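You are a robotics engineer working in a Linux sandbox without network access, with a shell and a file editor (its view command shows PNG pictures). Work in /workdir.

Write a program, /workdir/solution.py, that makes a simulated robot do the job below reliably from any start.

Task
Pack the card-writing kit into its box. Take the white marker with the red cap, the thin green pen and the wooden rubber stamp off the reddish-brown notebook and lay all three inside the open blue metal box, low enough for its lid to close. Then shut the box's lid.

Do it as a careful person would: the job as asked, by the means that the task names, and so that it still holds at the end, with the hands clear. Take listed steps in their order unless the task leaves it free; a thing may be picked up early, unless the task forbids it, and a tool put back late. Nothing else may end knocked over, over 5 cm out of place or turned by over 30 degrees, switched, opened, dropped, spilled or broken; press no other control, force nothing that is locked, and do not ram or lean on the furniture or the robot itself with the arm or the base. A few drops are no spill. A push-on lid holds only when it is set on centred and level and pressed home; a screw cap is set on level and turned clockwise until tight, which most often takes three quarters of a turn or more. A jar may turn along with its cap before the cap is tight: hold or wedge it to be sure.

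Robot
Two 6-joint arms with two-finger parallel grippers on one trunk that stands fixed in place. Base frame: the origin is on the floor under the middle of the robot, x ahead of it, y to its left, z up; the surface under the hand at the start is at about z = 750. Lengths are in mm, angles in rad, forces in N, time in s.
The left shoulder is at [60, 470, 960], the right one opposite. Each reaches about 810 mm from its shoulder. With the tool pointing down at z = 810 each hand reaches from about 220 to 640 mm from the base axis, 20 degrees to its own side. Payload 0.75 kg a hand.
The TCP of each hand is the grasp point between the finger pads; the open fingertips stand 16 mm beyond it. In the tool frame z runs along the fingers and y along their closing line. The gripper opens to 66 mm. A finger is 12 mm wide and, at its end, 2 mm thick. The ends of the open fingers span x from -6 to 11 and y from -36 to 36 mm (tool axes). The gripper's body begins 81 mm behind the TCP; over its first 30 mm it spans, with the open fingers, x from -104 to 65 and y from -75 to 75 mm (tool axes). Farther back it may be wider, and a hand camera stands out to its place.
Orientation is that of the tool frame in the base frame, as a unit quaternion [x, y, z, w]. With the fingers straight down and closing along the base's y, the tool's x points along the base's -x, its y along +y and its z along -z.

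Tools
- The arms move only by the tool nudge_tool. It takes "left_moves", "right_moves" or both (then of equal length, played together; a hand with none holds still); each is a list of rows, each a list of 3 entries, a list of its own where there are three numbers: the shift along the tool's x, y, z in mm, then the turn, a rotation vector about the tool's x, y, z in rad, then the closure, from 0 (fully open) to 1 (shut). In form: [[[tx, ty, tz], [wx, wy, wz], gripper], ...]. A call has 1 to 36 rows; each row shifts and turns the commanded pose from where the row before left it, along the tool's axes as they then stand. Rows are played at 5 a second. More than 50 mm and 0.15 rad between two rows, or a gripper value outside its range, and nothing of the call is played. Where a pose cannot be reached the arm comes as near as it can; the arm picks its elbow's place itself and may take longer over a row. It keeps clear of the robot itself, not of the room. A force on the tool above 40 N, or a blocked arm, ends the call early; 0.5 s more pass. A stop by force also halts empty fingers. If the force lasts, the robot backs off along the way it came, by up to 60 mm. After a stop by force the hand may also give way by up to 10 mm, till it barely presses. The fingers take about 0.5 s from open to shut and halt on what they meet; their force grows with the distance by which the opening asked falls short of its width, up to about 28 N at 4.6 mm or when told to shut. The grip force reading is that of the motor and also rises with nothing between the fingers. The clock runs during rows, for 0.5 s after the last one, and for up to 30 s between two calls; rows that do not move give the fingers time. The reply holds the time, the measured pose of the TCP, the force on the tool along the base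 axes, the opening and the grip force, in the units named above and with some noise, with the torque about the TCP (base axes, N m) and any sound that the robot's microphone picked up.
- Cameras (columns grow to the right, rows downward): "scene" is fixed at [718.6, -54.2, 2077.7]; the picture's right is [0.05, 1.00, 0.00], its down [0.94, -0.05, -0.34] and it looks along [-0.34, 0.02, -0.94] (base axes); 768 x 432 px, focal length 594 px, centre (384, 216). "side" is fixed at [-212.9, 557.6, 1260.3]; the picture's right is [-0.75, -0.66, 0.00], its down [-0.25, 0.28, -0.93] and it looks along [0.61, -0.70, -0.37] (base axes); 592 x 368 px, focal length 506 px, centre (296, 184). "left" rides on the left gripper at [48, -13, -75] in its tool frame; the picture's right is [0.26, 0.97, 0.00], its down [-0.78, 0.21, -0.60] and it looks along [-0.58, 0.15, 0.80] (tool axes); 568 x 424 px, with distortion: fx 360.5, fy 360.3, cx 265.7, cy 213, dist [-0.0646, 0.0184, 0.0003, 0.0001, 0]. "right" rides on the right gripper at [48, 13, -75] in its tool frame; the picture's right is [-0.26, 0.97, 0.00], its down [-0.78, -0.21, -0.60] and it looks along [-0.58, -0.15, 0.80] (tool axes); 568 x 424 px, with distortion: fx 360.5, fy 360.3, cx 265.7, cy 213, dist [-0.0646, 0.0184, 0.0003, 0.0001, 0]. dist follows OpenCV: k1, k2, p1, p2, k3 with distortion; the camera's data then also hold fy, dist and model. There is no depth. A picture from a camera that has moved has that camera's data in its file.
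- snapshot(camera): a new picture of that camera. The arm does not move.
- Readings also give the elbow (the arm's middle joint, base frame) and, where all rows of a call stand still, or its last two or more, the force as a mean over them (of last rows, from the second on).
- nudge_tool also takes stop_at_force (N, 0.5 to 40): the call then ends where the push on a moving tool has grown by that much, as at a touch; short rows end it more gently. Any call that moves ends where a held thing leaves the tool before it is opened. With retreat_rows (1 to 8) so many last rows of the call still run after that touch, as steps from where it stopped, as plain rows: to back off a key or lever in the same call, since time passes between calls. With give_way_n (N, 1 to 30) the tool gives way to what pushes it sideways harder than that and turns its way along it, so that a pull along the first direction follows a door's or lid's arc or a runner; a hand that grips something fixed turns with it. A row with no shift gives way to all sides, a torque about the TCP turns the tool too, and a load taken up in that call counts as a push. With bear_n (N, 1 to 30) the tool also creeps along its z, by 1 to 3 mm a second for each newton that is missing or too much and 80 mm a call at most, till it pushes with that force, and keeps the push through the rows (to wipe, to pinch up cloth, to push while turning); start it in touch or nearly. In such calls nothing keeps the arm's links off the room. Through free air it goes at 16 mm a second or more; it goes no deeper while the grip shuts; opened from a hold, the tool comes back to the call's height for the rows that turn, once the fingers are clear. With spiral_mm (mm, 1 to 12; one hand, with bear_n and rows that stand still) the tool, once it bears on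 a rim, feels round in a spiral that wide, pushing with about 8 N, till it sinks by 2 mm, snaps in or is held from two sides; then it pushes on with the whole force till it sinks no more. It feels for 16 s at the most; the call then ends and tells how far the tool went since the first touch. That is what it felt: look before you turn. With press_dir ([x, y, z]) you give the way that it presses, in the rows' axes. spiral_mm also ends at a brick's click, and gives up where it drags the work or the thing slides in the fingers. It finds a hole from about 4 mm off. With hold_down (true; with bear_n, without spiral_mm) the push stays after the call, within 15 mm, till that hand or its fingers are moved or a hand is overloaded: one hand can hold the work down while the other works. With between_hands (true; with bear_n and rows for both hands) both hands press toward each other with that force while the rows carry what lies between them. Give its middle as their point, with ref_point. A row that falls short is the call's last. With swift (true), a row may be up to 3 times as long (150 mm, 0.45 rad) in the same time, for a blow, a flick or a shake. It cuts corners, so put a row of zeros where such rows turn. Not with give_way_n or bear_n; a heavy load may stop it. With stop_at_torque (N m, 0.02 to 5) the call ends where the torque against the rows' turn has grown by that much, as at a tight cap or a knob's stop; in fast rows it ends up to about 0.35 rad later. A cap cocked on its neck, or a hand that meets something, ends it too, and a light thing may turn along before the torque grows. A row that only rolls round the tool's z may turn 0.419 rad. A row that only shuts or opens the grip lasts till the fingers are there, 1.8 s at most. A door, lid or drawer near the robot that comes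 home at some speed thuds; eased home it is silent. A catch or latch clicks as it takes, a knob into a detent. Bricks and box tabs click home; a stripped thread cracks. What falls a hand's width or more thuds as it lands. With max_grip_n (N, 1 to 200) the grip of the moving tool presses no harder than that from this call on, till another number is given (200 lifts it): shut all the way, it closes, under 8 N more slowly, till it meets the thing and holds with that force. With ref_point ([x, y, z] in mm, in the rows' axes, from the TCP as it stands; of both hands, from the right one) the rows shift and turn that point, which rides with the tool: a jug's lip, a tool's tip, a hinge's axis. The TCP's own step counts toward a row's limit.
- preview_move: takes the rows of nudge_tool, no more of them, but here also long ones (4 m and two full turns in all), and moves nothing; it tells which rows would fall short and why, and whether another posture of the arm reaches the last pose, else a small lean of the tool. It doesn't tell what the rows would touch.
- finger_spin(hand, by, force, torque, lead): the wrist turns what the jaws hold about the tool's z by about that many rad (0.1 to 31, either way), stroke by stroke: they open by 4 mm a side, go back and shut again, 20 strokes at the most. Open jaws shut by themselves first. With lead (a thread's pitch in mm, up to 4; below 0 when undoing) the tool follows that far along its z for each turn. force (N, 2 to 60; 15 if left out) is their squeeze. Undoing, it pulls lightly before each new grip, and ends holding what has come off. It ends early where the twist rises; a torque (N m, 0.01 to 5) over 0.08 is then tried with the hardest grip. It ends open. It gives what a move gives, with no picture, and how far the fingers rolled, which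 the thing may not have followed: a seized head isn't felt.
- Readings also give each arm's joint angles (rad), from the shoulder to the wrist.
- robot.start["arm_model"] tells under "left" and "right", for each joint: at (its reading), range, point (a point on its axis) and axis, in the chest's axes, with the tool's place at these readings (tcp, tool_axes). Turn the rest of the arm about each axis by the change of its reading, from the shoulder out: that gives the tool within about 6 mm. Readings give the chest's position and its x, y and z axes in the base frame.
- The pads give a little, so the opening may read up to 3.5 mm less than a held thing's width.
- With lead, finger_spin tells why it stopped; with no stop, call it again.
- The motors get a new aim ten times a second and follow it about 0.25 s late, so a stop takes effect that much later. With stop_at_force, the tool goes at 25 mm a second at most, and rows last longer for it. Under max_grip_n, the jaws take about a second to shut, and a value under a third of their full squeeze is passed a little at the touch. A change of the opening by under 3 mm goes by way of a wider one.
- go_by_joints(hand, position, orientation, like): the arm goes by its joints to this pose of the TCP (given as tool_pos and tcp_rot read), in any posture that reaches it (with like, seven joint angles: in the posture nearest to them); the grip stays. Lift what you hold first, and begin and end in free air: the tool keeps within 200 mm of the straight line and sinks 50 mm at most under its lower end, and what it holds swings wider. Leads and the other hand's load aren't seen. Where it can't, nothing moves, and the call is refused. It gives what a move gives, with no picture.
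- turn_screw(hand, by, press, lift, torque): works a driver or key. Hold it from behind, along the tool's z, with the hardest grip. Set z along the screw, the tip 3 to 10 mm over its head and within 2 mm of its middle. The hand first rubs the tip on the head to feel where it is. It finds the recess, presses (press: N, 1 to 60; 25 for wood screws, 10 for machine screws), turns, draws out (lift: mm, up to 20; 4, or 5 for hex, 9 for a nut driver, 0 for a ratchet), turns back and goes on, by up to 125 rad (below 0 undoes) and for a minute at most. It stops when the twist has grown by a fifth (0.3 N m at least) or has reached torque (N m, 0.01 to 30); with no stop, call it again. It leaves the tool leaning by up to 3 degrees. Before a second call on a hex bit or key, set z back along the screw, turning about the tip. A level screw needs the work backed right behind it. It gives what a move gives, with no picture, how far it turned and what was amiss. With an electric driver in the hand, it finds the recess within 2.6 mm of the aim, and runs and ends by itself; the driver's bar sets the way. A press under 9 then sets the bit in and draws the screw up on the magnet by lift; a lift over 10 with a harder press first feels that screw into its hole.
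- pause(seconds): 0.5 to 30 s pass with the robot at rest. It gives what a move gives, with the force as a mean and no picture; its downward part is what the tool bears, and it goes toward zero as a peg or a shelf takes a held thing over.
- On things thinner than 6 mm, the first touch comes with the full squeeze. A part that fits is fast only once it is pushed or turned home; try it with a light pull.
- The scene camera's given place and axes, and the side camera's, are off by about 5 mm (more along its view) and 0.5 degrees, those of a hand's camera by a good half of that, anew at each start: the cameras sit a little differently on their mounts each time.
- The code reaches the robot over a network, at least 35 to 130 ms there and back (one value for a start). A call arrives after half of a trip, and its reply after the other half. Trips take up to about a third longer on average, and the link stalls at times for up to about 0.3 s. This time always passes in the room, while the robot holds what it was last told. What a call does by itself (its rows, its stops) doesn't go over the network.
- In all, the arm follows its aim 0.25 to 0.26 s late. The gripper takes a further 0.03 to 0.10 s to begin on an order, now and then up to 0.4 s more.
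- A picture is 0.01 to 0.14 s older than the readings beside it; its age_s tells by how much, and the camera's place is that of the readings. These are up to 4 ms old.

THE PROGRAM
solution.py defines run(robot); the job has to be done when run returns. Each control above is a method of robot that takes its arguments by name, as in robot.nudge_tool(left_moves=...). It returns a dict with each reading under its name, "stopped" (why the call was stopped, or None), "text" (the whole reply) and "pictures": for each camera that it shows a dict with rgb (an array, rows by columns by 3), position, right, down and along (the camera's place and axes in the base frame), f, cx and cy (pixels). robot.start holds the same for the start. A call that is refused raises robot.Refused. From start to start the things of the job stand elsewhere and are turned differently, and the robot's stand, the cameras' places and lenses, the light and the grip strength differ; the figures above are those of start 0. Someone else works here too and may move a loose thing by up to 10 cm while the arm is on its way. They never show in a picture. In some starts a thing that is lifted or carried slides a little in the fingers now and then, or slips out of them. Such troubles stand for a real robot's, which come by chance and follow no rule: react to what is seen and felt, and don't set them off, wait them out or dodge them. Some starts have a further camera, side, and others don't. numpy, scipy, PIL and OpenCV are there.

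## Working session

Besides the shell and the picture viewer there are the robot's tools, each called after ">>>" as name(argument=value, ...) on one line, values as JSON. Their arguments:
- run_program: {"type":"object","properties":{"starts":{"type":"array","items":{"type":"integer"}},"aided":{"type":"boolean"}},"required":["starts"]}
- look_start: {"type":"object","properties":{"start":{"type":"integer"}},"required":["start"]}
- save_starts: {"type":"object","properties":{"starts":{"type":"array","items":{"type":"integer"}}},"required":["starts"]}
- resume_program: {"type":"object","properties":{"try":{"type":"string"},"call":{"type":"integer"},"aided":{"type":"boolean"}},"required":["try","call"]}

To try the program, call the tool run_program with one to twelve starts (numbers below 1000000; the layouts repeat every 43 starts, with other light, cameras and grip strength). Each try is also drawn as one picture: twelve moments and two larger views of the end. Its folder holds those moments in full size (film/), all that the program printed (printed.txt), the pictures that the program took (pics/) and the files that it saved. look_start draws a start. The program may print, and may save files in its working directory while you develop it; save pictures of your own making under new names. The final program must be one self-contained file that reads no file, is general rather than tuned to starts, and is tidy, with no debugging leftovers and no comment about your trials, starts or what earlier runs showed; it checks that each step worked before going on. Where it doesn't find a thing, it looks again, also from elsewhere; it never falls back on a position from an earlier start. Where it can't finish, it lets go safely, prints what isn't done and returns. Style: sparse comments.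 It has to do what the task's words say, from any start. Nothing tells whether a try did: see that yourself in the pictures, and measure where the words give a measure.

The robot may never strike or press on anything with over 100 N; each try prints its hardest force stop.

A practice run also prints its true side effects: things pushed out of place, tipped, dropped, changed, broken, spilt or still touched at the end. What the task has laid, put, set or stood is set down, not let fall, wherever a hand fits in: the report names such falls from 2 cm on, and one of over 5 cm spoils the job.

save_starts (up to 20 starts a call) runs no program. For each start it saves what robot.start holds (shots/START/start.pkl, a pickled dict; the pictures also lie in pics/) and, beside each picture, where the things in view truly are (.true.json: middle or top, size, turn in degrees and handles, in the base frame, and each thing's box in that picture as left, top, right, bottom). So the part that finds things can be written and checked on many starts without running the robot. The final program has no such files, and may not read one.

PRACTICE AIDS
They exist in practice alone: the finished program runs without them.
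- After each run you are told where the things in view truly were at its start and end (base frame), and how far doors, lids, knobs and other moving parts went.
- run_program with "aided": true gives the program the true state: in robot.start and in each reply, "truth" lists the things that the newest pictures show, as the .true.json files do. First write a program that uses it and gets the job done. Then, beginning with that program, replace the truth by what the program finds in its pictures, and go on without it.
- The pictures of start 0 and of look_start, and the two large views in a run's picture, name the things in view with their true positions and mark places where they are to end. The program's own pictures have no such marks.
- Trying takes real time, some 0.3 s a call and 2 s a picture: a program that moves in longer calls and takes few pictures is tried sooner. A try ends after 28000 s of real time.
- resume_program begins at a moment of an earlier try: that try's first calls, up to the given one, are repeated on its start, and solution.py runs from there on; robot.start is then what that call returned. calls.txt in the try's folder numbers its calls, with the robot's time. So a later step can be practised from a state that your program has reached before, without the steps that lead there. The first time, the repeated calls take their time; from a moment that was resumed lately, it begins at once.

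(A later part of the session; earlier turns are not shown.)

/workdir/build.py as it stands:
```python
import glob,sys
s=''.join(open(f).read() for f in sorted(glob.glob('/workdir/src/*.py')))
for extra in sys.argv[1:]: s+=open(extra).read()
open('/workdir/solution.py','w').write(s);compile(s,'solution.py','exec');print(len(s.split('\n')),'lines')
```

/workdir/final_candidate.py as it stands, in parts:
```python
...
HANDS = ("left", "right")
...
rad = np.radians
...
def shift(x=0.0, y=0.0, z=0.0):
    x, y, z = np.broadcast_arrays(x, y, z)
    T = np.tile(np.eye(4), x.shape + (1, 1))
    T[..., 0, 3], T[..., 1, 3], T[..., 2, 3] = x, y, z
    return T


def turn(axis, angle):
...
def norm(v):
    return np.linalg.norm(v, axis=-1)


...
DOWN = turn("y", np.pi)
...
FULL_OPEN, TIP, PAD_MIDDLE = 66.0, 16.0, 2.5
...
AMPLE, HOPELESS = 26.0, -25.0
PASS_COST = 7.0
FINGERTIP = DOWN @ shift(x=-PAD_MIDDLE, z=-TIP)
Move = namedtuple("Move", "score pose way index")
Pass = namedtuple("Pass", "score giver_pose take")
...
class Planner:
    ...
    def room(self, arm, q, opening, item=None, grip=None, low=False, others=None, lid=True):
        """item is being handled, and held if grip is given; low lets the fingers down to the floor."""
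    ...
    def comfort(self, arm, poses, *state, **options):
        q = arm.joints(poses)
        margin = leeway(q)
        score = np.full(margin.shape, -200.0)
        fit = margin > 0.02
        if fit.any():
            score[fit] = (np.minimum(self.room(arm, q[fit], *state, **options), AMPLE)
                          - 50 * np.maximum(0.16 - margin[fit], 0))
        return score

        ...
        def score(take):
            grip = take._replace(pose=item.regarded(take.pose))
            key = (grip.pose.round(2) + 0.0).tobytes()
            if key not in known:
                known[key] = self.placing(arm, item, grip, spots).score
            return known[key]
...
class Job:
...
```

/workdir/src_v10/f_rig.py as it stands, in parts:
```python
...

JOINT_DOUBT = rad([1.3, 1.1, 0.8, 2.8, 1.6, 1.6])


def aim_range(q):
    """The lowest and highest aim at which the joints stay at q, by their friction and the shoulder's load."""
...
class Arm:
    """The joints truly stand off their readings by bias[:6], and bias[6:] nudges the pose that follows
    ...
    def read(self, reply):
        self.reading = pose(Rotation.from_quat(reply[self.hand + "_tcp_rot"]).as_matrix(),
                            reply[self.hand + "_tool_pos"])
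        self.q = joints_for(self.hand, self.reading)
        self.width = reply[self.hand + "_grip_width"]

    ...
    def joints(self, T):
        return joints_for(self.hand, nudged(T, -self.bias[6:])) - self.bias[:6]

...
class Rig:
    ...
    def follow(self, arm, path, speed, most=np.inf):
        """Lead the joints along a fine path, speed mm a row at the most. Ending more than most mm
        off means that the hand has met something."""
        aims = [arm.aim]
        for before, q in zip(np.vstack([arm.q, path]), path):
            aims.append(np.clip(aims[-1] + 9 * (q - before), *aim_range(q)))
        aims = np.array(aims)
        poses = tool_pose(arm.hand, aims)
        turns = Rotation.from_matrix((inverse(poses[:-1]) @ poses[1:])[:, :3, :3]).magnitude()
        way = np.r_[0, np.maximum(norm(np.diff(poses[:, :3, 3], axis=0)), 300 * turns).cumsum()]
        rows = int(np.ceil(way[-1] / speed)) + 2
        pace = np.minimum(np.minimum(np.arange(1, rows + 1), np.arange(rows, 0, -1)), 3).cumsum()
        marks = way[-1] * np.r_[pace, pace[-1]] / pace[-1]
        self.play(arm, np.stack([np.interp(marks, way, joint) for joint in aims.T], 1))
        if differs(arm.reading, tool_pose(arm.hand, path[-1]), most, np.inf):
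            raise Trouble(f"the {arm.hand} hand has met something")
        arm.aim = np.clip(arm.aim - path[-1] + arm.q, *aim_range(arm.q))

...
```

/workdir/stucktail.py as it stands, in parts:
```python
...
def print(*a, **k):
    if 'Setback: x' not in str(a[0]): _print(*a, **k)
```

View /workdir/v/l6b.png

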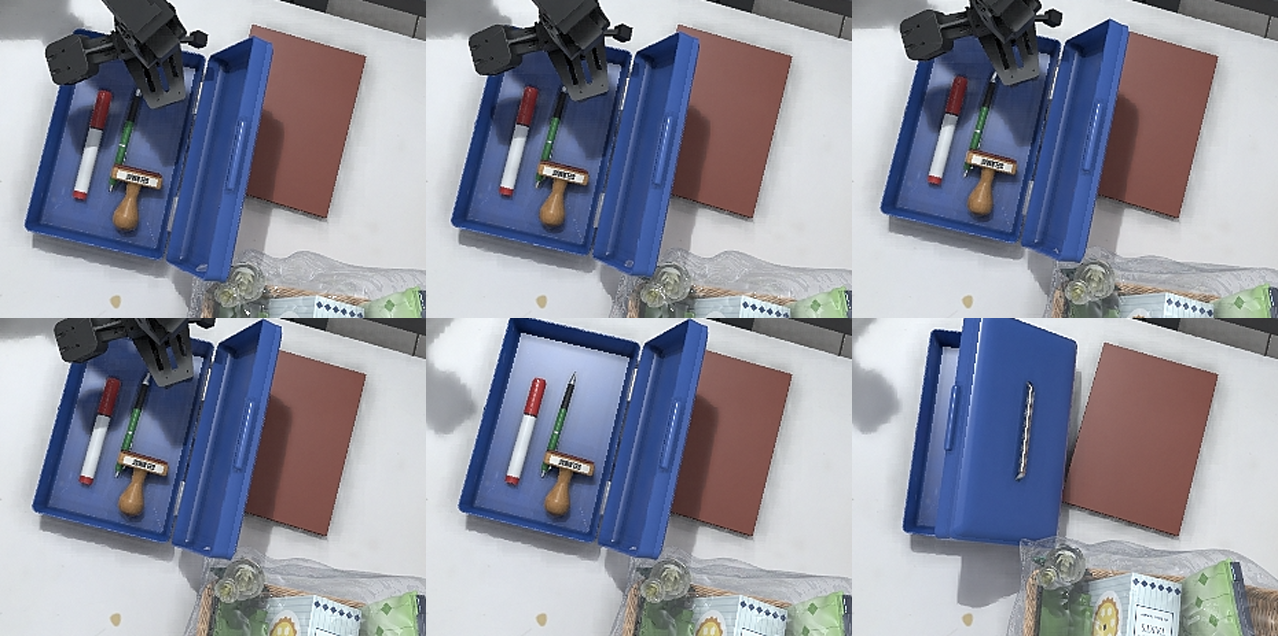

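```bash
cd /workdir; cp -r src src_v10b; python3 - <<'E'
s=open('src/f_rig.py').read()
old="""        way = np.r_[0, np.maximum(norm(np.diff(poses[:, :3, 3], axis=0)), 300 * turns).cumsum()]
"""
new="""        # Near full stretch, a quick elbow reads as a large force on the tool.
        flexing = (aims[1:, 2] < STRETCHED) * abs(np.diff(aims[:, 2])) * speed / ELBOW_STEP
        way = np.r_[0, np.max([norm(np.diff(poses[:, :3, 3], axis=0)), 300 * turns, flexing], 0).cumsum()]
"""
assert old in s
s=s.replace(old,new).replace("""1.6, 1.6])

""","""1.6, 1.6])
STRETCHED, ELBOW_STEP = 1.1, 0.035

""",1)
open('src/f_rig.py','w').write(s)
E
cat > /tmp/speed_tail.py <<'E'

def run(robot):
    global ELBOW_STEP
    rig = Rig.__new__(Rig); rig.robot, rig.clicked, rig.arms = robot, False, {}
    for h in HANDS:
        a = rig.arms[h] = Arm.__new__(Arm); a.hand, a.opening, a.load, a.grip, a.bias = h, FULL_OPEN, None, None, np.zeros(12)
        a.read(robot.start); a.aim = a.q
    arm = rig.arms['left']; far = arm.q.copy(); print('far', far.round(2), arm.reading[:3, 3])
    home = arm.joints(shift(215, 300, 1070) @ turn("z", -rad(55)) @ DOWN)
    for step in (9, 0.035, 9, 0.035, 0.07, 0.02, 9):
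        ELBOW_STEP = step; out = []
        for goal in (home, far):
            stops = []
            for _ in range(8):
                try:
                    rig.follow(arm, np.linspace(arm.q, goal, 100)[1:], 36); break
                except Trouble as t:
                    stops.append((round(float(arm.q[2]), 2), int(arm.reading[2, 3])))
            out.append(stops)
        print('step', step, 'stops in/out', out)
E
python3 build.py /tmp/speed_tail.py
```

```text
1625 lines
```

>>> resume_program(try="034_start2024", call=53)

```text
start 2024: the program ran to its end; ended at 177 s after 25 calls; force stops 11, the hardest at 40 N; side effects: none; picture: runs/038_start2024/film.png
truly, at the start (base frame, mm): marker pen middle [470.0, 190.0, 773.0], turned -90.0 degrees; cash box middle [447.0, -40.0, 776.0], turned -92.0 degrees; rubber stamp middle [340.0, 190.0, 803.0], turned -90.0 degrees; pen middle [410.0, 190.0, 769.0], turned -90.0 degrees; cash box lid middle [577.0, -45.0, 884.0], turned to 105.0 degrees (shut 0.0, open 105.0); large brocade gift tub middle [330.0, -270.0, 767.0], turned -90.0 degrees; notebook middle [400.0, 190.0, 757.0], turned -90.0 degrees; small brocade gift tub middle [450.0, -270.0, 768.0], turned -90.0 degrees; prayer mat case middle [655.0, 339.0, 954.0], turned 21.0 degrees; lemon tart box middle [653.0, 246.0, 887.0], turned 5.0 degrees; white flower sprig middle [713.0, 233.0, 899.0], turned -82.0 degrees
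truly, at the end (base frame, mm): marker pen middle [418.0, -3.0, 763.0], turned 88.0 degrees; cash box middle [447.0, -40.0, 776.0], turned -92.0 degrees; rubber stamp middle [340.0, 190.0, 803.0], turned -90.0 degrees; pen middle [410.0, 190.0, 769.0], turned -90.0 degrees; cash box lid middle [577.0, -45.0, 884.0], turned to 105.0 degrees (shut 0.0, open 105.0); notebook middle [400.0, 190.0, 757.0], turned -90.0 degrees; large brocade gift tub middle [330.0, -270.0, 767.0], turned -90.0 degrees; lemon tart box middle [653.0, 246.0, 887.0], turned 5.0 degrees; small brocade gift tub middle [450.0, -270.0, 768.0], turned -90.0 degrees; white flower sprig middle [713.0, 233.0, 899.0], turned -82.0 degrees; leaf sprig middle [732.0, 224.0, 894.0], turned -81.0 degrees; white flower sprig middle [700.0, 288.0, 892.0], turned -81.0 degrees; prayer mat case middle [655.0, 339.0, 954.0], turned 21.0 degrees; heat gun middle [693.0, -292.0, 782.0], turned 10.0 degrees; lining cloth middle [390.0, -470.0, 756.0]; white flower sprig middle [747.0, 229.0, 901.0], turned -81.0 degrees
truly, parts that move: cash box lid turns from 0 (shut) to 105 (open) degrees: 105 at the start, 105 to 105 on the way, 105 at the end; heat gun switch slides from 0 (shut) to 21 (open) mm: 0 at the start, 0 to 0 on the way, 0 at the end
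far [-0.87  0.91  0.61 -0.05  1.63 -2.43] [420.9  25.7 912.7]
step 9 stops in/out [[], []]
step 0.035 stops in/out [[(0.65, 923)], []]
step 9 stops in/out [[(0.63, 928), (0.66, 935)], []]
step 0.035 stops in/out [[(0.59, 926), (0.62, 930), (0.65, 933)], []]
step 0.07 stops in/out [[(0.65, 922)], []]
step 0.02 stops in/out [[(0.61, 923), (0.64, 927)], []]
step 9 stops in/out [[], []]
```

```bash
cd /workdir; cp src_v10b/f_rig.py src/f_rig.py; python3 build.py; md5sum solution.py; cat mock.py; nproc; ls shots | wc -l
```

```text
1602 lines
d1e5a6953b9d94fdddff1e785b44ee74  solution.py
# logic smoke test: ideal arms, no vision
from lib import *
import sys
class Mock:
    class Refused(Exception): pass
    def __init__(s,start):
        s.start=start;s.T={h:pose(Rotation.from_quat(start[h+'_tcp_rot']).as_matrix(),start[h+'_tool_pos']) for h in HANDS};s.w={h:66. for h in HANDS};s.n=0;s.rows=0
    def nudge_tool(s,**k):
        (key,rows),=k.items();h=key.split('_')[0];s.n+=1;s.rows+=len(rows);assert 1<=len(rows)<=36
        for t,w,c in rows:
            assert norm(np.array(t))<=50 and norm(np.array(w))<=.15,(t,w)
            s.T[h]=s.T[h]@pose(cv2.Rodrigues(np.array(w,float))[0],t);s.w[h]=66*(1-c)
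        r={'stopped':None,'text':''}
        for g in HANDS:
            r[g+'_tcp_rot']=Rotation.from_matrix(s.T[g][:3,:3]).as_quat();r[g+'_tool_pos']=s.T[g][:3,3].copy();r[g+'_grip_width']=max(s.w[g],s.width.get(g,0))
        return r
    width={}
import lib;lib.aim_range=lambda q:(q,q)
def hold(f):
    def g(job,arm,item,grip,way): job.rig.robot.width[arm.hand]=grip.width-2;return f(job,arm,item,grip,way)
    return g
Job.hold=hold(Job.hold);Job.look=lambda *a,**k:(type("V",(),{"match":lambda *a:(1,1)})(),True);World.survey=World.gauge_lid=Rig.view=lambda *a,**k:None
def ml(job,giver,taker): giver.load.pose=giver.load_pose
Job.measure_load=ml
Rig.feel_down=lambda rig,arm,most:rig.raise_aim(arm,-most/2-1)
init=Job.__init__
for i in map(int,sys.argv[1:]):
    s,T=dev.load(i)
    def ji(job,robot):
        init(job,robot);w=job.world
        for t in [w.box,w.notebook]+w.items:t.pose=truepose(t.name,T)
        w.fence()
    Job.__init__=ji;m=Mock(s);t0=time.time();run(m);print(i,m.n,'calls',m.rows,'rows %.0f s'%(time.time()-t0),flush=True)
2
100
```

```bash
cd /workdir; cat lib.py | head -20; python3 - <<'E'
s=open('src/g_plan.py').read()
old="""            score[fit] = (np.minimum(self.room(arm, q[fit], *state, **options), AMPLE)
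                          - 50 * np.maximum(0.16 - margin[fit], 0))
"""
new="""            # Near full stretch, the elbow's friction reads as a force that can stop the arm.
            stretch = np.clip(STRETCH_RATE * (STRETCH_FROM - q[fit][..., 2]), 0, STRETCH_COST)
            score[fit] = (np.minimum(self.room(arm, q[fit], *state, **options), AMPLE)
                          - 50 * np.maximum(0.16 - margin[fit], 0) - stretch)
"""
assert old in s
s=s.replace(old,new).replace("PASS_COST = 7.0\n","PASS_COST = 7.0\nSTRETCH_RATE, STRETCH_FROM, STRETCH_COST = 70, 0.88, 12\n")
open('src/g_plan.py','w').write(s)
m=open('mock.py').read()
m=m.replace("for i in map(int,sys.argv[1:]):","""lib.STRETCH_COST=float(sys.argv[1]); REC=[]
def phase(name,tag):
    f=getattr(Job,name)
    def g(job,*a):
        REC.append([tag,9]); return f(job,*a)
    setattr(Job,name,g)
phase('pick','p');phase('pass_over','X');phase('set_down','d');phase('lower_lid','L')
_play=Rig.play
def play(rig,arm,aims):
    if REC: REC[-1][1]=min(REC[-1][1],aims[:,2].min())
    return _play(rig,arm,aims)
Rig.play=play
Job.press_lid=lambda job:None
lib.print=lambda t:(None if t.startswith('The kit') else print('   ',t))
for i in map(int,sys.argv[2:]):
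    REC.clear()""").replace("print(i,m.n,'calls',m.rows,'rows %.0f s'%(time.time()-t0),flush=True)","print(i,' '.join(t+('%.2f'%q if q<.8 else '') for t,q in REC),flush=True)")
open('mock2.py','w').write(m)
E
python3 build.py; export OMP_NUM_THREADS=1 OPENBLAS_NUM_THREADS=1; (timeout 560 python3 mock2.py 0 $(seq 0 42) > /tmp/m0.txt 2>&1 &  timeout 560 python3 mock2.py 12 $(seq 0 42) > /tmp/m12.txt 2>&1; wait); cp final_candidate.py solution.py; paste /tmp/m0.txt /tmp/m12.txt | column -t -s$'\t'
```

```text
import glob
exec(compile(''.join(open(f).read() for f in sorted(glob.glob('/workdir/src/*.py'))),'all.py','exec'))
open('/workdir/all.py','w').write(''.join(open(f).read() for f in sorted(glob.glob('/workdir/src/*.py'))))
import dev,time,pickle
from mont import mont
np.set_printoptions(precision=1,suppress=True,linewidth=200)
NAMES={'box':'cash box','notebook':'notebook','marker':'marker pen','pen':'pen','stamp':'rubber stamp'}
def truepose(name,T):
    t=T[NAMES[name]];c=t['centre'];y=rad(t['yaw'])
    if name=='box':return shift(c[0],c[1],750)@turn('z',y)
    if name=='notebook':return shift(c[0],c[1],750)@turn('z',y+np.pi/2)
    if name=='stamp':return shift(c[0],c[1],764)@turn('z',np.pi/2)
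    return shift(c[0],c[1],764+(9.2 if name=='marker' else 5.2))@turn('z',np.pi/2)
def paint(view,things,s=1):
    im=cv2.resize(view.rgb[...,::-1].astype(np.uint8),None,fx=s,fy=s,interpolation=cv2.INTER_CUBIC)
    for t in things:
        if t.pose is None: continue
        o=view.outline(t,t.pose)
        for u,v in (view.project(o[:,:3])+.5)*s-.5:
            if abs(u)<3000 and abs(v)<3000: cv2.circle(im,(int(u*16),int(v*16)),24,(0,255,255),-1,cv2.LINE_AA,4)
1605 linesbash: column: command not found
```

```bash
paste -d'|' /tmp/m0.txt /tmp/m12.txt | awk -F'|' '{printf "%-46s %s\n",$1,$2}'; for f in /tmp/m0.txt /tmp/m12.txt; do grep -o X $f | wc -l; done
```

```text
0 p X d p X d p X d L0.59                      0 p X d p X d p X d L
1 p X d0.70 p X d0.78 p X d L0.66              1 p X d p X d0.78 p X d L
2 p d0.69 p X d p X d L0.61                    2 p d p X d p X d L
3 p X d0.59 p d0.56 p X d L0.74                3 p X d0.79 p d0.73 p X d L
4 p X d p X d p X d L                          4 p X d p X d p X d L
5 p X d p d0.60 p X d L0.67                    5 p X d p X d p X d L
6 p X d0.42 p X d p X d0.45 L0.69              6 p X d p X d p X d0.73 L
7 p X d0.80 p d0.63 p X d L0.72                7 p X d p X d p X d0.80 L
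8 p X d p X d p X d L                          8 p X d p X d p X d L
9 p X d p d p X d L                            9 p X d p d p X d L
10 p d0.55 p X d p X d L                       10 p d p X d p X d L
11 p d p X d p X d L                           11 p d p X d p X d L
12 p d p X d p X d L                           12 p X d p X d p X d L
13 p X d p d p X d L                           13 p X d p X d p X d L
14 p X d p X d p X d L                         14 p X d p X d p X d L
15 p X d0.58 p X d p X d0.56 L0.74             15 p X d p X d p X d L
16 p X d p X d p X d L                         16 p X d p X d p X d L
17 p X d p X d p X d L                         17 p X d p X d p X d L
18 p X d p X d p X d L                         18 p X d p X d p X d L
19 p X d p X d p X d L                         19 p X d p X d p X d L
20 p d0.55 p X d0.78 p X d L                   20 p X d p d0.73 p X d L
21 p d0.45 p d0.76 p X d0.61 L                 21 p X d0.63 p d0.76 p X d0.73 L
22 p X d p X d p X d L                         22 p X d p X d p X d L
23 p X d p X d p X d0.45 L0.75                 23 p X d p X d p X d0.74 L
24 p X d p X d p X d L                         24 p X d p X d p X d L
25 p d0.60 p X d p X d0.58 L0.60               25 p d p X d p X d0.58 L0.60
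26 p X d p X d p X d L                         26 p X d p X d p X d L
27 p X d p X0.72 d p X d0.49 L                 27 p X d p X d p X d0.79 L
28 p X d p X d p X d L0.65                     28 p X d p X d p X d L
29 p d0.66 p X d p X d L                       29 p d p X d p X d L
30 p X d p d0.51 p X d L                       30 p X d p d0.57 p X d L
31 p X d p d p X d L                           31 p X d p d p X d L
32 p d0.57 p d0.53 p X d0.55 L                 32 p d p d0.75 p X d L
33 p X d p X d p X d L                         33 p X d p X d p X d L
34 p X d p d0.75 p X d L                       34 p X d p d0.75 p X d L
35 p X d p d0.77 p X d L                       35 p X d p X d p X d L
36 p X d p d0.58 p X d L                       36 p X d p X d p X d L
37 p X d0.68 p X d p X d0.77 L                 37 p X d p X d p X d0.77 L
38 p X d p d p X d L                           38 p X d p d p X d L
39 p X d p X d p X d L                         39 p X d p X d p X d L
40 p X d p X0.78 d p X d L0.76                 40 p X d p X d p X d L
41 p X d p X d p X d L0.72                     41 p X d p X d p X d L
42 p d0.58 p X d0.58 p X d0.73 L               42 p X d p X d p X d0.73 L
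106
114
```

```bash
cd /workdir; python3 - <<'E'
s=open('src/g_plan.py').read()
s=s.replace("STRETCH_RATE, STRETCH_FROM, STRETCH_COST = 70, 0.88, 12\n","").replace("np.clip(STRETCH_RATE * (STRETCH_FROM - q[fit][..., 2]), 0, STRETCH_COST)","np.clip(70 * (0.88 - q[fit][..., 2]), 0, 12)")
open('src/g_plan.py','w').write(s)
E
python3 build.py; diff final_candidate.py solution.py; md5sum solution.py; cp -r src src_v11; cp solution.py candidate_v11.py; for f in /tmp/m0.txt /tmp/m12.txt; do grep -cE "0\.[3-6][0-9]" $f; done; python3 -c "print(3010%43)"
```

```text
1604 lines
1037a1038,1039
>             # Near full stretch, the elbow's friction reads as a force that can stop the arm.
>             stretch = np.clip(70 * (0.88 - q[fit][..., 2]), 0, 12)
1039c1041
<                           - 50 * np.maximum(0.16 - margin[fit], 0))
---
>                           - 50 * np.maximum(0.16 - margin[fit], 0) - stretch)
9b40aeb3d2308a1112a697a4ff2ca2c3  solution.py
21
3
0
```

>>> run_program(starts=[3010,3011,3012,3013,3014,3015,3016,3017,3018,3019,3020])

```text
start 3010: the program ran to its end; ended at 310 s after 176 calls; force stops 0; side effects: none; picture: runs/039_start3010/film.png
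truly, at the start (base frame, mm): marker pen middle [420.0, 90.0, 773.0], turned -90.0 degrees; cash box middle [427.0, -108.0, 776.0], turned -1.0 degrees; rubber stamp middle [290.0, 90.0, 803.0], turned -90.0 degrees; pen middle [360.0, 90.0, 769.0], turned -90.0 degrees; cash box lid middle [429.0, 22.0, 884.0], turned to 105.0 degrees (shut 0.0, open 105.0); notebook middle [350.0, 90.0, 757.0], turned -90.0 degrees; prayer mat case middle [605.0, 239.0, 954.0], turned 21.0 degrees; lemon tart box middle [603.0, 146.0, 887.0], turned 5.0 degrees; white flower sprig middle [663.0, 133.0, 899.0], turned -82.0 degrees; large brocade gift tub middle [280.0, -370.0, 767.0], turned -90.0 degrees; white flower sprig middle [650.0, 188.0, 892.0], turned -81.0 degrees; leaf sprig middle [661.0, 184.0, 918.0], turned -81.0 degrees; leaf sprig middle [682.0, 124.0, 894.0], turned -81.0 degrees; small brocade gift tub middle [400.0, -370.0, 768.0], turned -90.0 degrees; white flower sprig middle [697.0, 129.0, 901.0], turned -81.0 degrees; shrink film middle [676.0, 188.0, 903.0]
truly, at the end (base frame, mm): marker pen middle [422.0, -150.0, 764.0], turned 0.0 degrees; cash box middle [427.0, -108.0, 776.0], turned -1.0 degrees; rubber stamp middle [400.0, -76.0, 770.0], turned -90.0 degrees; pen middle [424.0, -120.0, 758.0], turned 180.0 degrees; cash box lid middle [427.0, -110.0, 826.0], turned to -0.0 degrees (shut 0.0, open 105.0); large brocade gift tub middle [280.0, -370.0, 767.0], turned -90.0 degrees; brown hamper lid middle [350.0, 604.0, 971.0], turned to 110.0 degrees (shut 0.0, open 110.0); brown hamper middle [350.0, 470.0, 812.0], turned -90.0 degrees; small brocade gift tub middle [400.0, -370.0, 768.0], turned -90.0 degrees; notebook middle [350.0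, 90.0, 757.0], turned -90.0 degrees; prayer mat case middle [605.0, 239.0, 954.0], turned 21.0 degrees; lining cloth middle [340.0, -570.0, 756.0]
truly, parts that move: cash box lid turns from 0 (shut) to 105 (open) degrees: 105 at the start, -0 to 105 on the way, -0 at the end; brown hamper lid turns from 0 (shut) to 110 (open) degrees: 110 at the start, 110 to 110 on the way, 110 at the end; heat gun switch slides from 0 (shut) to 21 (open) mm: 0 at the start, 0 to 0 on the way, 0 at the end; packed hamper lid turns from 0 (shut) to 110 (open) degrees: 109.5 at the start, 109.5 to 109.5 on the way, 109.5 at the end
The kit is packed and the lid is shut.

start 3011: the program ran to its end; ended at 292 s after 165 calls; force stops 0; side effects: none; picture: runs/039_start3011/film.png
truly, at the start (base frame, mm): marker pen middle [420.0, 190.0, 773.0], turned -90.0 degrees; cash box middle [450.0, -61.0, 776.0], turned -179.0 degrees; rubber stamp middle [290.0, 190.0, 803.0], turned -90.0 degrees; pen middle [360.0, 190.0, 769.0], turned -90.0 degrees; cash box lid middle [452.0, -191.0, 884.0], turned to 105.0 degrees (shut 0.0, open 105.0); notebook middle [350.0, 190.0, 757.0], turned -90.0 degrees; prayer mat case middle [605.0, 339.0, 954.0], turned 21.0 degrees; lemon tart box middle [603.0, 246.0, 887.0], turned 5.0 degrees; white flower sprig middle [663.0, 233.0, 899.0], turned -82.0 degrees; white flower sprig middle [650.0, 288.0, 892.0], turned -81.0 degrees; large brocade gift tub middle [280.0, -270.0, 767.0], turned -90.0 degrees; leaf sprig middle [661.0, 284.0, 918.0], turned -81.0 degrees; leaf sprig middle [682.0, 224.0, 894.0], turned -81.0 degrees; white flower sprig middle [697.0, 229.0, 901.0], turned -81.0 degrees; small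 brocade gift tub middle [400.0, -270.0, 768.0], turned -90.0 degrees; shrink film middle [676.0, 288.0, 903.0]
truly, at the end (base frame, mm): marker pen middle [450.0, -27.0, 764.0], turned -178.0 degrees; cash box middle [450.0, -61.0, 776.0], turned -179.0 degrees; rubber stamp middle [520.0, -82.0, 770.0], turned 0.0 degrees; pen middle [419.0, -77.0, 759.0], turned -180.0 degrees; cash box lid middle [450.0, -59.0, 826.0], turned to -0.0 degrees (shut 0.0, open 105.0); large brocade gift tub middle [280.0, -270.0, 767.0], turned -90.0 degrees; small brocade gift tub middle [400.0, -270.0, 768.0], turned -90.0 degrees; notebook middle [350.0, 190.0, 757.0], turned -90.0 degrees; lining cloth middle [340.0, -470.0, 756.0]; brown hamper middle [350.0, 570.0, 812.0], turned -90.0 degrees; prayer mat case middle [605.0, 339.0, 954.0], turned 21.0 degrees; lemon tart box middle [603.0, 246.0, 887.0], turned 5.0 degrees; heat gun switch middle [572.0, -317.0, 804.0], slid to 0.0 (shut 0.0, open 21.0)
truly, parts that move: cash box lid turns from 0 (shut) to 105 (open) degrees: 105 at the start, -0 to 105 on the way, -0 at the end; heat gun switch slides from 0 (shut) to 21 (open) mm: 0 at the start, 0 to 0 on the way, 0 at the end; packed hamper lid turns from 0 (shut) to 110 (open) degrees: 109.5 at the start, 109.5 to 109.5 on the way, 109.5 at the end
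The kit is packed and the lid is shut.

start 3012: the program ran to its end; ended at 264 s after 161 calls; force stops 0; side effects: none; picture: runs/039_start3012/film.png
truly, at the start (base frame, mm): marker pen middle [420.0, 190.0, 773.0], turned -90.0 degrees; cash box middle [326.0, -68.0, 776.0], turned -70.0 degrees; rubber stamp middle [290.0, 190.0, 803.0], turned -90.0 degrees; pen middle [360.0, 190.0, 769.0], turned -90.0 degrees; cash box lid middle [448.0, -24.0, 884.0], turned to 105.0 degrees (shut 0.0, open 105.0); notebook middle [350.0, 190.0, 757.0], turned -90.0 degrees; large brocade gift tub middle [280.0, -270.0, 767.0], turned -90.0 degrees; small brocade gift tub middle [400.0, -270.0, 768.0], turned -90.0 degrees; lemon tart box middle [603.0, 246.0, 887.0], turned 5.0 degrees; prayer mat case middle [605.0, 339.0, 954.0], turned 21.0 degrees; white flower sprig middle [663.0, 233.0, 899.0], turned -82.0 degrees; white flower sprig middle [650.0, 288.0, 892.0], turned -81.0 degrees
truly, at the end (base frame, mm): marker pen middle [291.0, -37.0, 763.0], turned 110.0 degrees; cash box middle [326.0, -68.0, 776.0], turned -70.0 degrees; rubber stamp middle [346.0, -131.0, 770.0], turned -69.0 degrees; pen middle [357.0, -51.0, 759.0], turned -53.0 degrees; cash box lid middle [324.0, -69.0, 826.0], turned to -0.0 degrees (shut 0.0, open 105.0); large brocade gift tub middle [280.0, -270.0, 767.0], turned -90.0 degrees; small brocade gift tub middle [400.0, -270.0, 768.0], turned -90.0 degrees; notebook middle [350.0, 190.0, 757.0], turned -90.0 degrees; lining cloth middle [340.0, -470.0, 756.0]; prayer mat case middle [605.0, 339.0, 954.0], turned 21.0 degrees; brown hamper middle [350.0, 570.0, 812.0], turned -90.0 degrees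; lemon tart box middle [603.0, 246.0, 887.0], turned 5.0 degrees; heat gun switch middle [572.0, -317.0, 804.0], slid to 0.0 (shut 0.0, open 21.0)
truly, parts that move: cash box lid turns from 0 (shut) to 105 (open) degrees: 105 at the start, -0 to 105 on the way, -0 at the end; heat gun switch slides from 0 (shut) to 21 (open) mm: 0 at the start, 0 to 0 on the way, 0 at the end; packed hamper lid turns from 0 (shut) to 110 (open) degrees: 109.5 at the start, 109.5 to 109.5 on the way, 109.5 at the end; brown hamper lid turns from 0 (shut) to 110 (open) degrees: 110 at the start, 110 to 110 on the way, 110 at the end
The kit is packed and the lid is shut.

start 3013: the program ran to its end; ended at 283 s after 165 calls; force stops 0; side effects: none; picture: runs/039_start3013/film.png
truly, at the start (base frame, mm): marker pen middle [470.0, 190.0, 773.0], turned -90.0 degrees; cash box middle [447.0, -40.0, 776.0], turned -92.0 degrees; rubber stamp middle [340.0, 190.0, 803.0], turned -90.0 degrees; pen middle [410.0, 190.0, 769.0], turned -90.0 degrees; cash box lid middle [577.0, -45.0, 884.0], turned to 105.0 degrees (shut 0.0, open 105.0); notebook middle [400.0, 190.0, 757.0], turned -90.0 degrees; prayer mat case middle [655.0, 339.0, 954.0], turned 21.0 degrees; lemon tart box middle [653.0, 246.0, 887.0], turned 5.0 degrees; large brocade gift tub middle [330.0, -270.0, 767.0], turned -90.0 degrees; white flower sprig middle [713.0, 233.0, 899.0], turned -82.0 degrees; white flower sprig middle [700.0, 288.0, 892.0], turned -81.0 degrees; leaf sprig middle [711.0, 284.0, 918.0], turned -81.0 degrees; small brocade gift tub middle [450.0, -270.0, 768.0], turned -90.0 degrees; leaf sprig middle [732.0, 224.0, 894.0], turned -81.0 degrees; packed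 hamper lid middle [718.0, 390.0, 976.0], turned to 109.5 degrees (shut 0.0, open 110.0); white flower sprig middle [747.0, 229.0, 901.0], turned -81.0 degrees
truly, at the end (base frame, mm): marker pen middle [408.0, -46.0, 764.0], turned 88.0 degrees; cash box middle [447.0, -40.0, 776.0], turned -92.0 degrees; rubber stamp middle [465.0, -110.0, 770.0], turned 89.0 degrees; pen middle [453.0, -34.0, 759.0], turned -74.0 degrees; cash box lid middle [445.0, -40.0, 826.0], turned to -0.0 degrees (shut 0.0, open 105.0); large brocade gift tub middle [330.0, -270.0, 767.0], turned -90.0 degrees; small brocade gift tub middle [450.0, -270.0, 768.0], turned -90.0 degrees; notebook middle [400.0, 190.0, 757.0], turned -90.0 degrees; lining cloth middle [390.0, -470.0, 756.0]; brown hamper middle [400.0, 570.0, 812.0], turned -90.0 degrees
truly, parts that move: cash box lid turns from 0 (shut) to 105 (open) degrees: 105 at the start, -0 to 105 on the way, -0 at the end; packed hamper lid turns from 0 (shut) to 110 (open) degrees: 109.5 at the start, 109.5 to 109.5 on the way, 109.5 at the end
The kit is packed and the lid is shut.

start 3014: the program ran to its end; ended at 288 s after 170 calls; force stops 0; side effects: none; picture: runs/039_start3014/film.png
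truly, at the start (base frame, mm): marker pen middle [470.0, 140.0, 773.0], turned -90.0 degrees; cash box middle [441.0, -83.0, 776.0], turned 92.0 degrees; rubber stamp middle [340.0, 140.0, 803.0], turned -90.0 degrees; pen middle [410.0, 140.0, 769.0], turned -90.0 degrees; cash box lid middle [311.0, -89.0, 884.0], turned to 105.0 degrees (shut 0.0, open 105.0); notebook middle [400.0, 140.0, 757.0], turned -90.0 degrees; large brocade gift tub middle [330.0, -320.0, 767.0], turned -90.0 degrees; prayer mat case middle [655.0, 289.0, 954.0], turned 21.0 degrees; lemon tart box middle [653.0, 196.0, 887.0], turned 5.0 degrees; white flower sprig middle [713.0, 183.0, 899.0], turned -82.0 degrees; small brocade gift tub middle [450.0, -320.0, 768.0], turned -90.0 degrees; white flower sprig middle [700.0, 238.0, 892.0], turned -81.0 degrees; leaf sprig middle [711.0, 234.0, 918.0], turned -81.0 degrees; leaf sprig middle [732.0, 174.0, 894.0], turned -81.0 degrees; white flower sprig middle [747.0, 179.0, 901.0], turned -81.0 degrees; shrink film middle [726.0, 238.0, 903.0]
truly, at the end (base frame, mm): marker pen middle [470.0, -85.0, 764.0], turned -88.0 degrees; cash box middle [441.0, -83.0, 776.0], turned 92.0 degrees; rubber stamp middle [402.0, -135.0, 770.0], turned 33.0 degrees; pen middle [439.0, -47.0, 759.0], turned -89.0 degrees; cash box lid middle [443.0, -83.0, 826.0], turned to -0.0 degrees (shut 0.0, open 105.0); large brocade gift tub middle [330.0, -320.0, 767.0], turned -90.0 degrees; small brocade gift tub middle [450.0, -320.0, 768.0], turned -90.0 degrees; notebook middle [400.0, 140.0, 757.0], turned -90.0 degrees; brown hamper middle [400.0, 520.0, 812.0], turned -90.0 degrees; brown hamper lid middle [400.0, 654.0, 971.0], turned to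 110.0 degrees (shut 0.0, open 110.0); lining cloth middle [390.0, -520.0, 756.0]
truly, parts that move: cash box lid turns from 0 (shut) to 105 (open) degrees: 105 at the start, -0 to 105 on the way, -0 at the end; brown hamper lid turns from 0 (shut) to 110 (open) degrees: 110 at the start, 110 to 110 on the way, 110 at the end; heat gun switch slides from 0 (shut) to 21 (open) mm: 0 at the start, 0 to 0 on the way, 0 at the end
The kit is packed and the lid is shut.

start 3015: the program ran to its end; ended at 281 s after 163 calls; force stops 0; side effects: none; picture: runs/039_start3015/film.png
truly, at the start (base frame, mm): marker pen middle [420.0, 140.0, 773.0], turned -90.0 degrees; cash box middle [352.0, -111.0, 776.0], turned -99.0 degrees; rubber stamp middle [290.0, 140.0, 803.0], turned -90.0 degrees; pen middle [360.0, 140.0, 769.0], turned -90.0 degrees; cash box lid middle [480.0, -132.0, 884.0], turned to 105.0 degrees (shut 0.0, open 105.0); notebook middle [350.0, 140.0, 757.0], turned -90.0 degrees; large brocade gift tub middle [280.0, -320.0, 767.0], turned -90.0 degrees; prayer mat case middle [605.0, 289.0, 954.0], turned 21.0 degrees; small brocade gift tub middle [400.0, -320.0, 768.0], turned -90.0 degrees; lemon tart box middle [603.0, 196.0, 887.0], turned 5.0 degrees; white flower sprig middle [663.0, 183.0, 899.0], turned -82.0 degrees; white flower sprig middle [650.0, 239.0, 892.0], turned -81.0 degrees; leaf sprig middle [661.0, 234.0, 918.0], turned -81.0 degrees; leaf sprig middle [682.0, 174.0, 894.0], turned -81.0 degrees
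truly, at the end (base frame, mm): marker pen middle [318.0, -105.0, 762.0], turned -98.0 degrees; cash box middle [352.0, -111.0, 776.0], turned -99.0 degrees; rubber stamp middle [361.0, -183.0, 770.0], turned -99.0 degrees; pen middle [361.0, -110.0, 759.0], turned -100.0 degrees; cash box lid middle [350.0, -111.0, 826.0], turned to -0.0 degrees (shut 0.0, open 105.0); large brocade gift tub middle [280.0, -320.0, 767.0], turned -90.0 degrees; small brocade gift tub middle [400.0, -320.0, 768.0], turned -90.0 degrees; brown hamper middle [350.0, 520.0, 812.0], turned -90.0 degrees; notebook middle [349.0, 141.0, 757.0], turned -90.0 degrees; brown hamper lid middle [350.0, 654.0, 971.0], turned to 110.0 degrees (shut 0.0, open 110.0); lining cloth middle [340.0, -520.0, 756.0]; prayer mat case middle [605.0, 289.0, 954.0], turned 21.0 degrees; lemon tart box middle [603.0, 196.0, 887.0], turned 5.0 degrees
truly, parts that move: cash box lid turns from 0 (shut) to 105 (open) degrees: 105 at the start, -0 to 105 on the way, -0 at the end; brown hamper lid turns from 0 (shut) to 110 (open) degrees: 110 at the start, 110 to 110 on the way, 110 at the end; heat gun switch slides from 0 (shut) to 21 (open) mm: 0 at the start, 0 to 0 on the way, 0 at the end
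The kit is packed and the lid is shut.

start 3016: the program ran to its end; ended at 319 s after 180 calls; force stops 0; side effects: none; picture: runs/039_start3016/film.png
truly, at the start (base frame, mm): marker pen middle [420.0, 140.0, 773.0], turned -90.0 degrees; cash box middle [439.0, -54.0, 776.0], turned 4.0 degrees; rubber stamp middle [290.0, 140.0, 803.0], turned -90.0 degrees; pen middle [360.0, 140.0, 769.0], turned -90.0 degrees; cash box lid middle [430.0, 76.0, 884.0], turned to 105.0 degrees (shut 0.0, open 105.0); prayer mat case middle [605.0, 289.0, 954.0], turned 21.0 degrees; lemon tart box middle [603.0, 196.0, 887.0], turned 5.0 degrees; white flower sprig middle [663.0, 183.0, 899.0], turned -82.0 degrees; white flower sprig middle [650.0, 238.0, 892.0], turned -81.0 degrees; leaf sprig middle [661.0, 234.0, 918.0], turned -81.0 degrees; notebook middle [350.0, 140.0, 757.0], turned -90.0 degrees; packed hamper lid middle [668.0, 340.0, 976.0], turned to 109.5 degrees (shut 0.0, open 110.0); leaf sprig middle [682.0, 174.0, 894.0], turned -81.0 degrees; shrink film middle [676.0, 238.0, 903.0]; white flower sprig middle [697.0, 179.0, 901.0], turned -81.0 degrees; large brocade gift tub middle [280.0, -320.0, 767.0], turned -90.0 degrees
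truly, at the end (base frame, mm): marker pen middle [432.0, -72.0, 764.0], turned -162.0 degrees; cash box middle [452.0, -23.0, 776.0], turned 19.0 degrees; rubber stamp middle [399.0, -18.0, 770.0], turned -11.0 degrees; pen middle [485.0, -18.0, 759.0], turned 13.0 degrees; cash box lid middle [440.0, 14.0, 882.0], turned to 44.3 degrees (shut 0.0, open 105.0); large brocade gift tub middle [280.0, -320.0, 767.0], turned -90.0 degrees; small brocade gift tub middle [400.0, -320.0, 768.0], turned -90.0 degrees; notebook middle [350.0, 140.0, 757.0], turned -90.0 degrees; brown hamper middle [350.0, 520.0, 812.0], turned -90.0 degrees; brown hamper lid middle [350.0, 654.0, 971.0], turned to 110.0 degrees (shut 0.0, open 110.0); lining cloth middle [340.0, -520.0, 756.0]; prayer mat case middle [605.0, 283.0, 955.0], turned 22.0 degrees; lemon tart box middle [603.0, 192.0, 888.0], turned 6.0 degrees
truly, parts that move: cash box lid turns from 0 (shut) to 105 (open) degrees: 105 at the start, 44.3 to 105 on the way, 44.3 at the end; packed hamper lid turns from 0 (shut) to 110 (open) degrees: 109.5 at the start, 109.5 to 109.5 on the way, 109.5 at the end; brown hamper lid turns from 0 (shut) to 110 (open) degrees: 110 at the start, 110 to 110 on the way, 110 at the end; heat gun switch slides from 0 (shut) to 21 (open) mm: 0 at the start, 0 to 0 on the way, 0 at the end
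Setback: the lid is caught on something and drags the box along, so it is left alone.
Not done: the lid is not shut.

start 3017: the program ran to its end; ended at 309 s after 170 calls; force stops 0; side effects: none; picture: runs/039_start3017/film.png
truly, at the start (base frame, mm): marker pen middle [470.0, 140.0, 773.0], turned -90.0 degrees; cash box middle [435.0, -87.0, 776.0], turned -23.0 degrees; rubber stamp middle [340.0, 140.0, 803.0], turned -90.0 degrees; pen middle [410.0, 140.0, 769.0], turned -90.0 degrees; cash box lid middle [485.0, 33.0, 884.0], turned to 105.0 degrees (shut 0.0, open 105.0); notebook middle [400.0, 140.0, 757.0], turned -90.0 degrees; large brocade gift tub middle [330.0, -320.0, 767.0], turned -90.0 degrees; small brocade gift tub middle [450.0, -320.0, 768.0], turned -90.0 degrees; prayer mat case middle [655.0, 289.0, 954.0], turned 21.0 degrees; lemon tart box middle [653.0, 196.0, 887.0], turned 5.0 degrees
truly, at the end (base frame, mm): marker pen middle [418.0, -122.0, 764.0], turned 158.0 degrees; cash box middle [436.0, -86.0, 776.0], turned -23.0 degrees; rubber stamp middle [484.0, -75.0, 770.0], turned 37.0 degrees; pen middle [404.0, -81.0, 760.0], turned -23.0 degrees; cash box lid middle [435.0, -88.0, 826.0], turned to -0.0 degrees (shut 0.0, open 105.0); large brocade gift tub middle [330.0, -320.0, 767.0], turned -90.0 degrees; small brocade gift tub middle [450.0, -320.0, 768.0], turned -90.0 degrees; notebook middle [400.0, 140.0, 757.0], turned -90.0 degrees; brown hamper middle [400.0, 520.0, 812.0], turned -90.0 degrees; brown hamper lid middle [400.0, 654.0, 971.0], turned to 110.0 degrees (shut 0.0, open 110.0); lining cloth middle [390.0, -520.0, 756.0]; prayer mat case middle [655.0, 289.0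, 954.0], turned 21.0 degrees
truly, parts that move: cash box lid turns from 0 (shut) to 105 (open) degrees: 105 at the start, -0 to 105 on the way, -0 at the end; brown hamper lid turns from 0 (shut) to 110 (open) degrees: 110 at the start, 110 to 110 on the way, 110 at the end; heat gun switch slides from 0 (shut) to 21 (open) mm: 0 at the start, 0 to 0 on the way, 0 at the end; packed hamper lid turns from 0 (shut) to 110 (open) degrees: 109.5 at the start, 109.5 to 109.5 on the way, 109.5 at the end
The kit is packed and the lid is shut.

start 3018: the program ran to its end; ended at 308 s after 180 calls; force stops 0; side effects: none; picture: runs/039_start3018/film.png
truly, at the start (base frame, mm): marker pen middle [470.0, 90.0, 773.0], turned -90.0 degrees; cash box middle [357.0, -157.0, 776.0], turned 96.0 degrees; rubber stamp middle [340.0, 90.0, 803.0], turned -90.0 degrees; pen middle [410.0, 90.0, 769.0], turned -90.0 degrees; cash box lid middle [228.0, -171.0, 884.0], turned to 105.0 degrees (shut 0.0, open 105.0); notebook middle [400.0, 90.0, 757.0], turned -90.0 degrees; large brocade gift tub middle [330.0, -370.0, 767.0], turned -90.0 degrees; small brocade gift tub middle [450.0, -370.0, 768.0], turned -90.0 degrees; lemon tart box middle [653.0, 146.0, 887.0], turned 5.0 degrees; prayer mat case middle [655.0, 239.0, 954.0], turned 21.0 degrees; white flower sprig middle [713.0, 133.0, 899.0], turned -82.0 degrees
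truly, at the end (base frame, mm): marker pen middle [382.0, -121.0, 764.0], turned -84.0 degrees; cash box middle [357.0, -157.0, 776.0], turned 96.0 degrees; rubber stamp middle [325.0, -97.0, 770.0], turned -24.0 degrees; pen middle [363.0, -193.0, 758.0], turned -86.0 degrees; cash box lid middle [359.0, -157.0, 826.0], turned to -0.0 degrees (shut 0.0, open 105.0); large brocade gift tub middle [330.0, -370.0, 767.0], turned -90.0 degrees; brown hamper lid middle [400.0, 604.0, 971.0], turned to 110.0 degrees (shut 0.0, open 110.0); brown hamper middle [400.0, 470.0, 812.0], turned -90.0 degrees; small brocade gift tub middle [450.0, -370.0, 768.0], turned -90.0 degrees; notebook middle [400.0, 90.0, 757.0], turned -90.0 degrees
truly, parts that move: cash box lid turns from 0 (shut) to 105 (open) degrees: 105 at the start, -0 to 105 on the way, -0 at the end; brown hamper lid turns from 0 (shut) to 110 (open) degrees: 110 at the start, 110 to 110 on the way, 110 at the end; packed hamper lid turns from 0 (shut) to 110 (open) degrees: 109.5 at the start, 109.5 to 109.5 on the way, 109.5 at the end; heat gun switch slides from 0 (shut) to 21 (open) mm: 0 at the start, 0 to 0 on the way, 0 at the end
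The kit is packed and the lid is shut.

start 3019: the program ran to its end; ended at 272 s after 160 calls; force stops 0; side effects: none; picture: runs/039_start3019/film.png
truly, at the start (base frame, mm): marker pen middle [420.0, 90.0, 773.0], turned -90.0 degrees; cash box middle [442.0, -162.0, 776.0], turned -171.0 degrees; rubber stamp middle [290.0, 90.0, 803.0], turned -90.0 degrees; pen middle [360.0, 90.0, 769.0], turned -90.0 degrees; cash box lid middle [463.0, -290.0, 884.0], turned to 105.0 degrees (shut 0.0, open 105.0); notebook middle [350.0, 90.0, 757.0], turned -90.0 degrees; large brocade gift tub middle [280.0, -370.0, 767.0], turned -90.0 degrees; small brocade gift tub middle [400.0, -370.0, 768.0], turned -90.0 degrees; prayer mat case middle [605.0, 239.0, 954.0], turned 21.0 degrees; lemon tart box middle [603.0, 146.0, 887.0], turned 5.0 degrees; white flower sprig middle [663.0, 133.0, 899.0], turned -82.0 degrees; white flower sprig middle [650.0, 189.0, 892.0], turned -81.0 degrees; leaf sprig middle [661.0, 184.0, 918.0], turned -81.0 degrees; leaf sprig middle [682.0, 124.0, 894.0], turned -81.0 degrees; white flower sprig middle [697.0, 130.0, 901.0], turned -81.0 degrees
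truly, at the end (base frame, mm): marker pen middle [432.0, -134.0, 762.0], turned -171.0 degrees; cash box middle [442.0, -162.0, 776.0], turned -171.0 degrees; rubber stamp middle [375.0, -196.0, 770.0], turned -170.0 degrees; pen middle [474.0, -193.0, 759.0], turned 172.0 degrees; cash box lid middle [442.0, -160.0, 826.0], turned to -0.0 degrees (shut 0.0, open 105.0); large brocade gift tub middle [280.0, -370.0, 767.0], turned -90.0 degrees; brown hamper lid middle [350.0, 604.0, 971.0], turned to 110.0 degrees (shut 0.0, open 110.0); brown hamper middle [350.0, 470.0, 812.0], turned -90.0 degrees; small brocade gift tub middle [400.0, -370.0, 768.0], turned -90.0 degrees; notebook middle [350.0, 90.0, 757.0], turned -90.0 degrees; prayer mat case middle [605.0, 239.0, 954.0], turned 21.0 degrees; lining cloth middle [340.0, -570.0, 756.0]
truly, parts that move: cash box lid turns from 0 (shut) to 105 (open) degrees: 105 at the start, -0 to 105 on the way, -0 at the end; brown hamper lid turns from 0 (shut) to 110 (open) degrees: 110 at the start, 110 to 110 on the way, 110 at the end; packed hamper lid turns from 0 (shut) to 110 (open) degrees: 109.5 at the start, 109.5 to 109.5 on the way, 109.5 at the end
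The kit is packed and the lid is shut.

start 3020: the program ran to its end; ended at 274 s after 164 calls; force stops 0; side effects: none; picture: runs/039_start3020/film.png
truly, at the start (base frame, mm): marker pen middle [420.0, 140.0, 773.0], turned -90.0 degrees; cash box middle [314.0, -98.0, 776.0], turned -79.0 degrees; rubber stamp middle [290.0, 140.0, 803.0], turned -90.0 degrees; pen middle [360.0, 140.0, 769.0], turned -90.0 degrees; cash box lid middle [442.0, -74.0, 884.0], turned to 105.0 degrees (shut 0.0, open 105.0); notebook middle [350.0, 140.0, 757.0], turned -90.0 degrees; lemon tart box middle [603.0, 196.0, 887.0], turned 5.0 degrees; prayer mat case middle [605.0, 289.0, 954.0], turned 21.0 degrees; large brocade gift tub middle [280.0, -320.0, 767.0], turned -90.0 degrees; white flower sprig middle [663.0, 183.0, 899.0], turned -82.0 degrees; white flower sprig middle [650.0, 238.0, 892.0], turned -81.0 degrees; small brocade gift tub middle [400.0, -320.0, 768.0], turned -90.0 degrees; leaf sprig middle [661.0, 234.0, 918.0], turned -81.0 degrees; leaf sprig middle [682.0, 174.0, 894.0], turned -81.0 degrees; white flower sprig middle [697.0, 179.0, 901.0], turned -81.0 degrees
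truly, at the end (base frame, mm): marker pen middle [273.0, -65.0, 763.0], turned -78.0 degrees; cash box middle [314.0, -98.0, 776.0], turned -79.0 degrees; rubber stamp middle [336.0, -51.0, 770.0], turned -139.0 degrees; pen middle [314.0, -137.0, 759.0], turned -100.0 degrees; cash box lid middle [312.0, -98.0, 826.0], turned to -0.0 degrees (shut 0.0, open 105.0); large brocade gift tub middle [280.0, -320.0, 767.0], turned -90.0 degrees; small brocade gift tub middle [400.0, -320.0, 768.0], turned -90.0 degrees; brown hamper middle [350.0, 520.0, 812.0], turned -90.0 degrees; notebook middle [350.0, 140.0, 757.0], turned -90.0 degrees; prayer mat case middle [605.0, 289.0, 954.0], turned 21.0 degrees; lining cloth middle [340.0, -520.0, 756.0]; lemon tart box middle [603.0, 196.0, 887.0], turned 5.0 degrees; heat gun switch middle [572.0, -367.0, 804.0], slid to 0.0 (shut 0.0, open 21.0)
truly, parts that move: cash box lid turns from 0 (shut) to 105 (open) degrees: 105 at the start, -0 to 105 on the way, -0 at the end; brown hamper lid turns from 0 (shut) to 110 (open) degrees: 110 at the start, 110 to 110 on the way, 110 at the end; packed hamper lid turns from 0 (shut) to 110 (open) degrees: 109.5 at the start, 109.5 to 109.5 on the way, 109.5 at the end; heat gun switch slides from 0 (shut) to 21 (open) mm: 0 at the start, 0 to 0 on the way, 0 at the end
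The kit is packed and the lid is shut.
```

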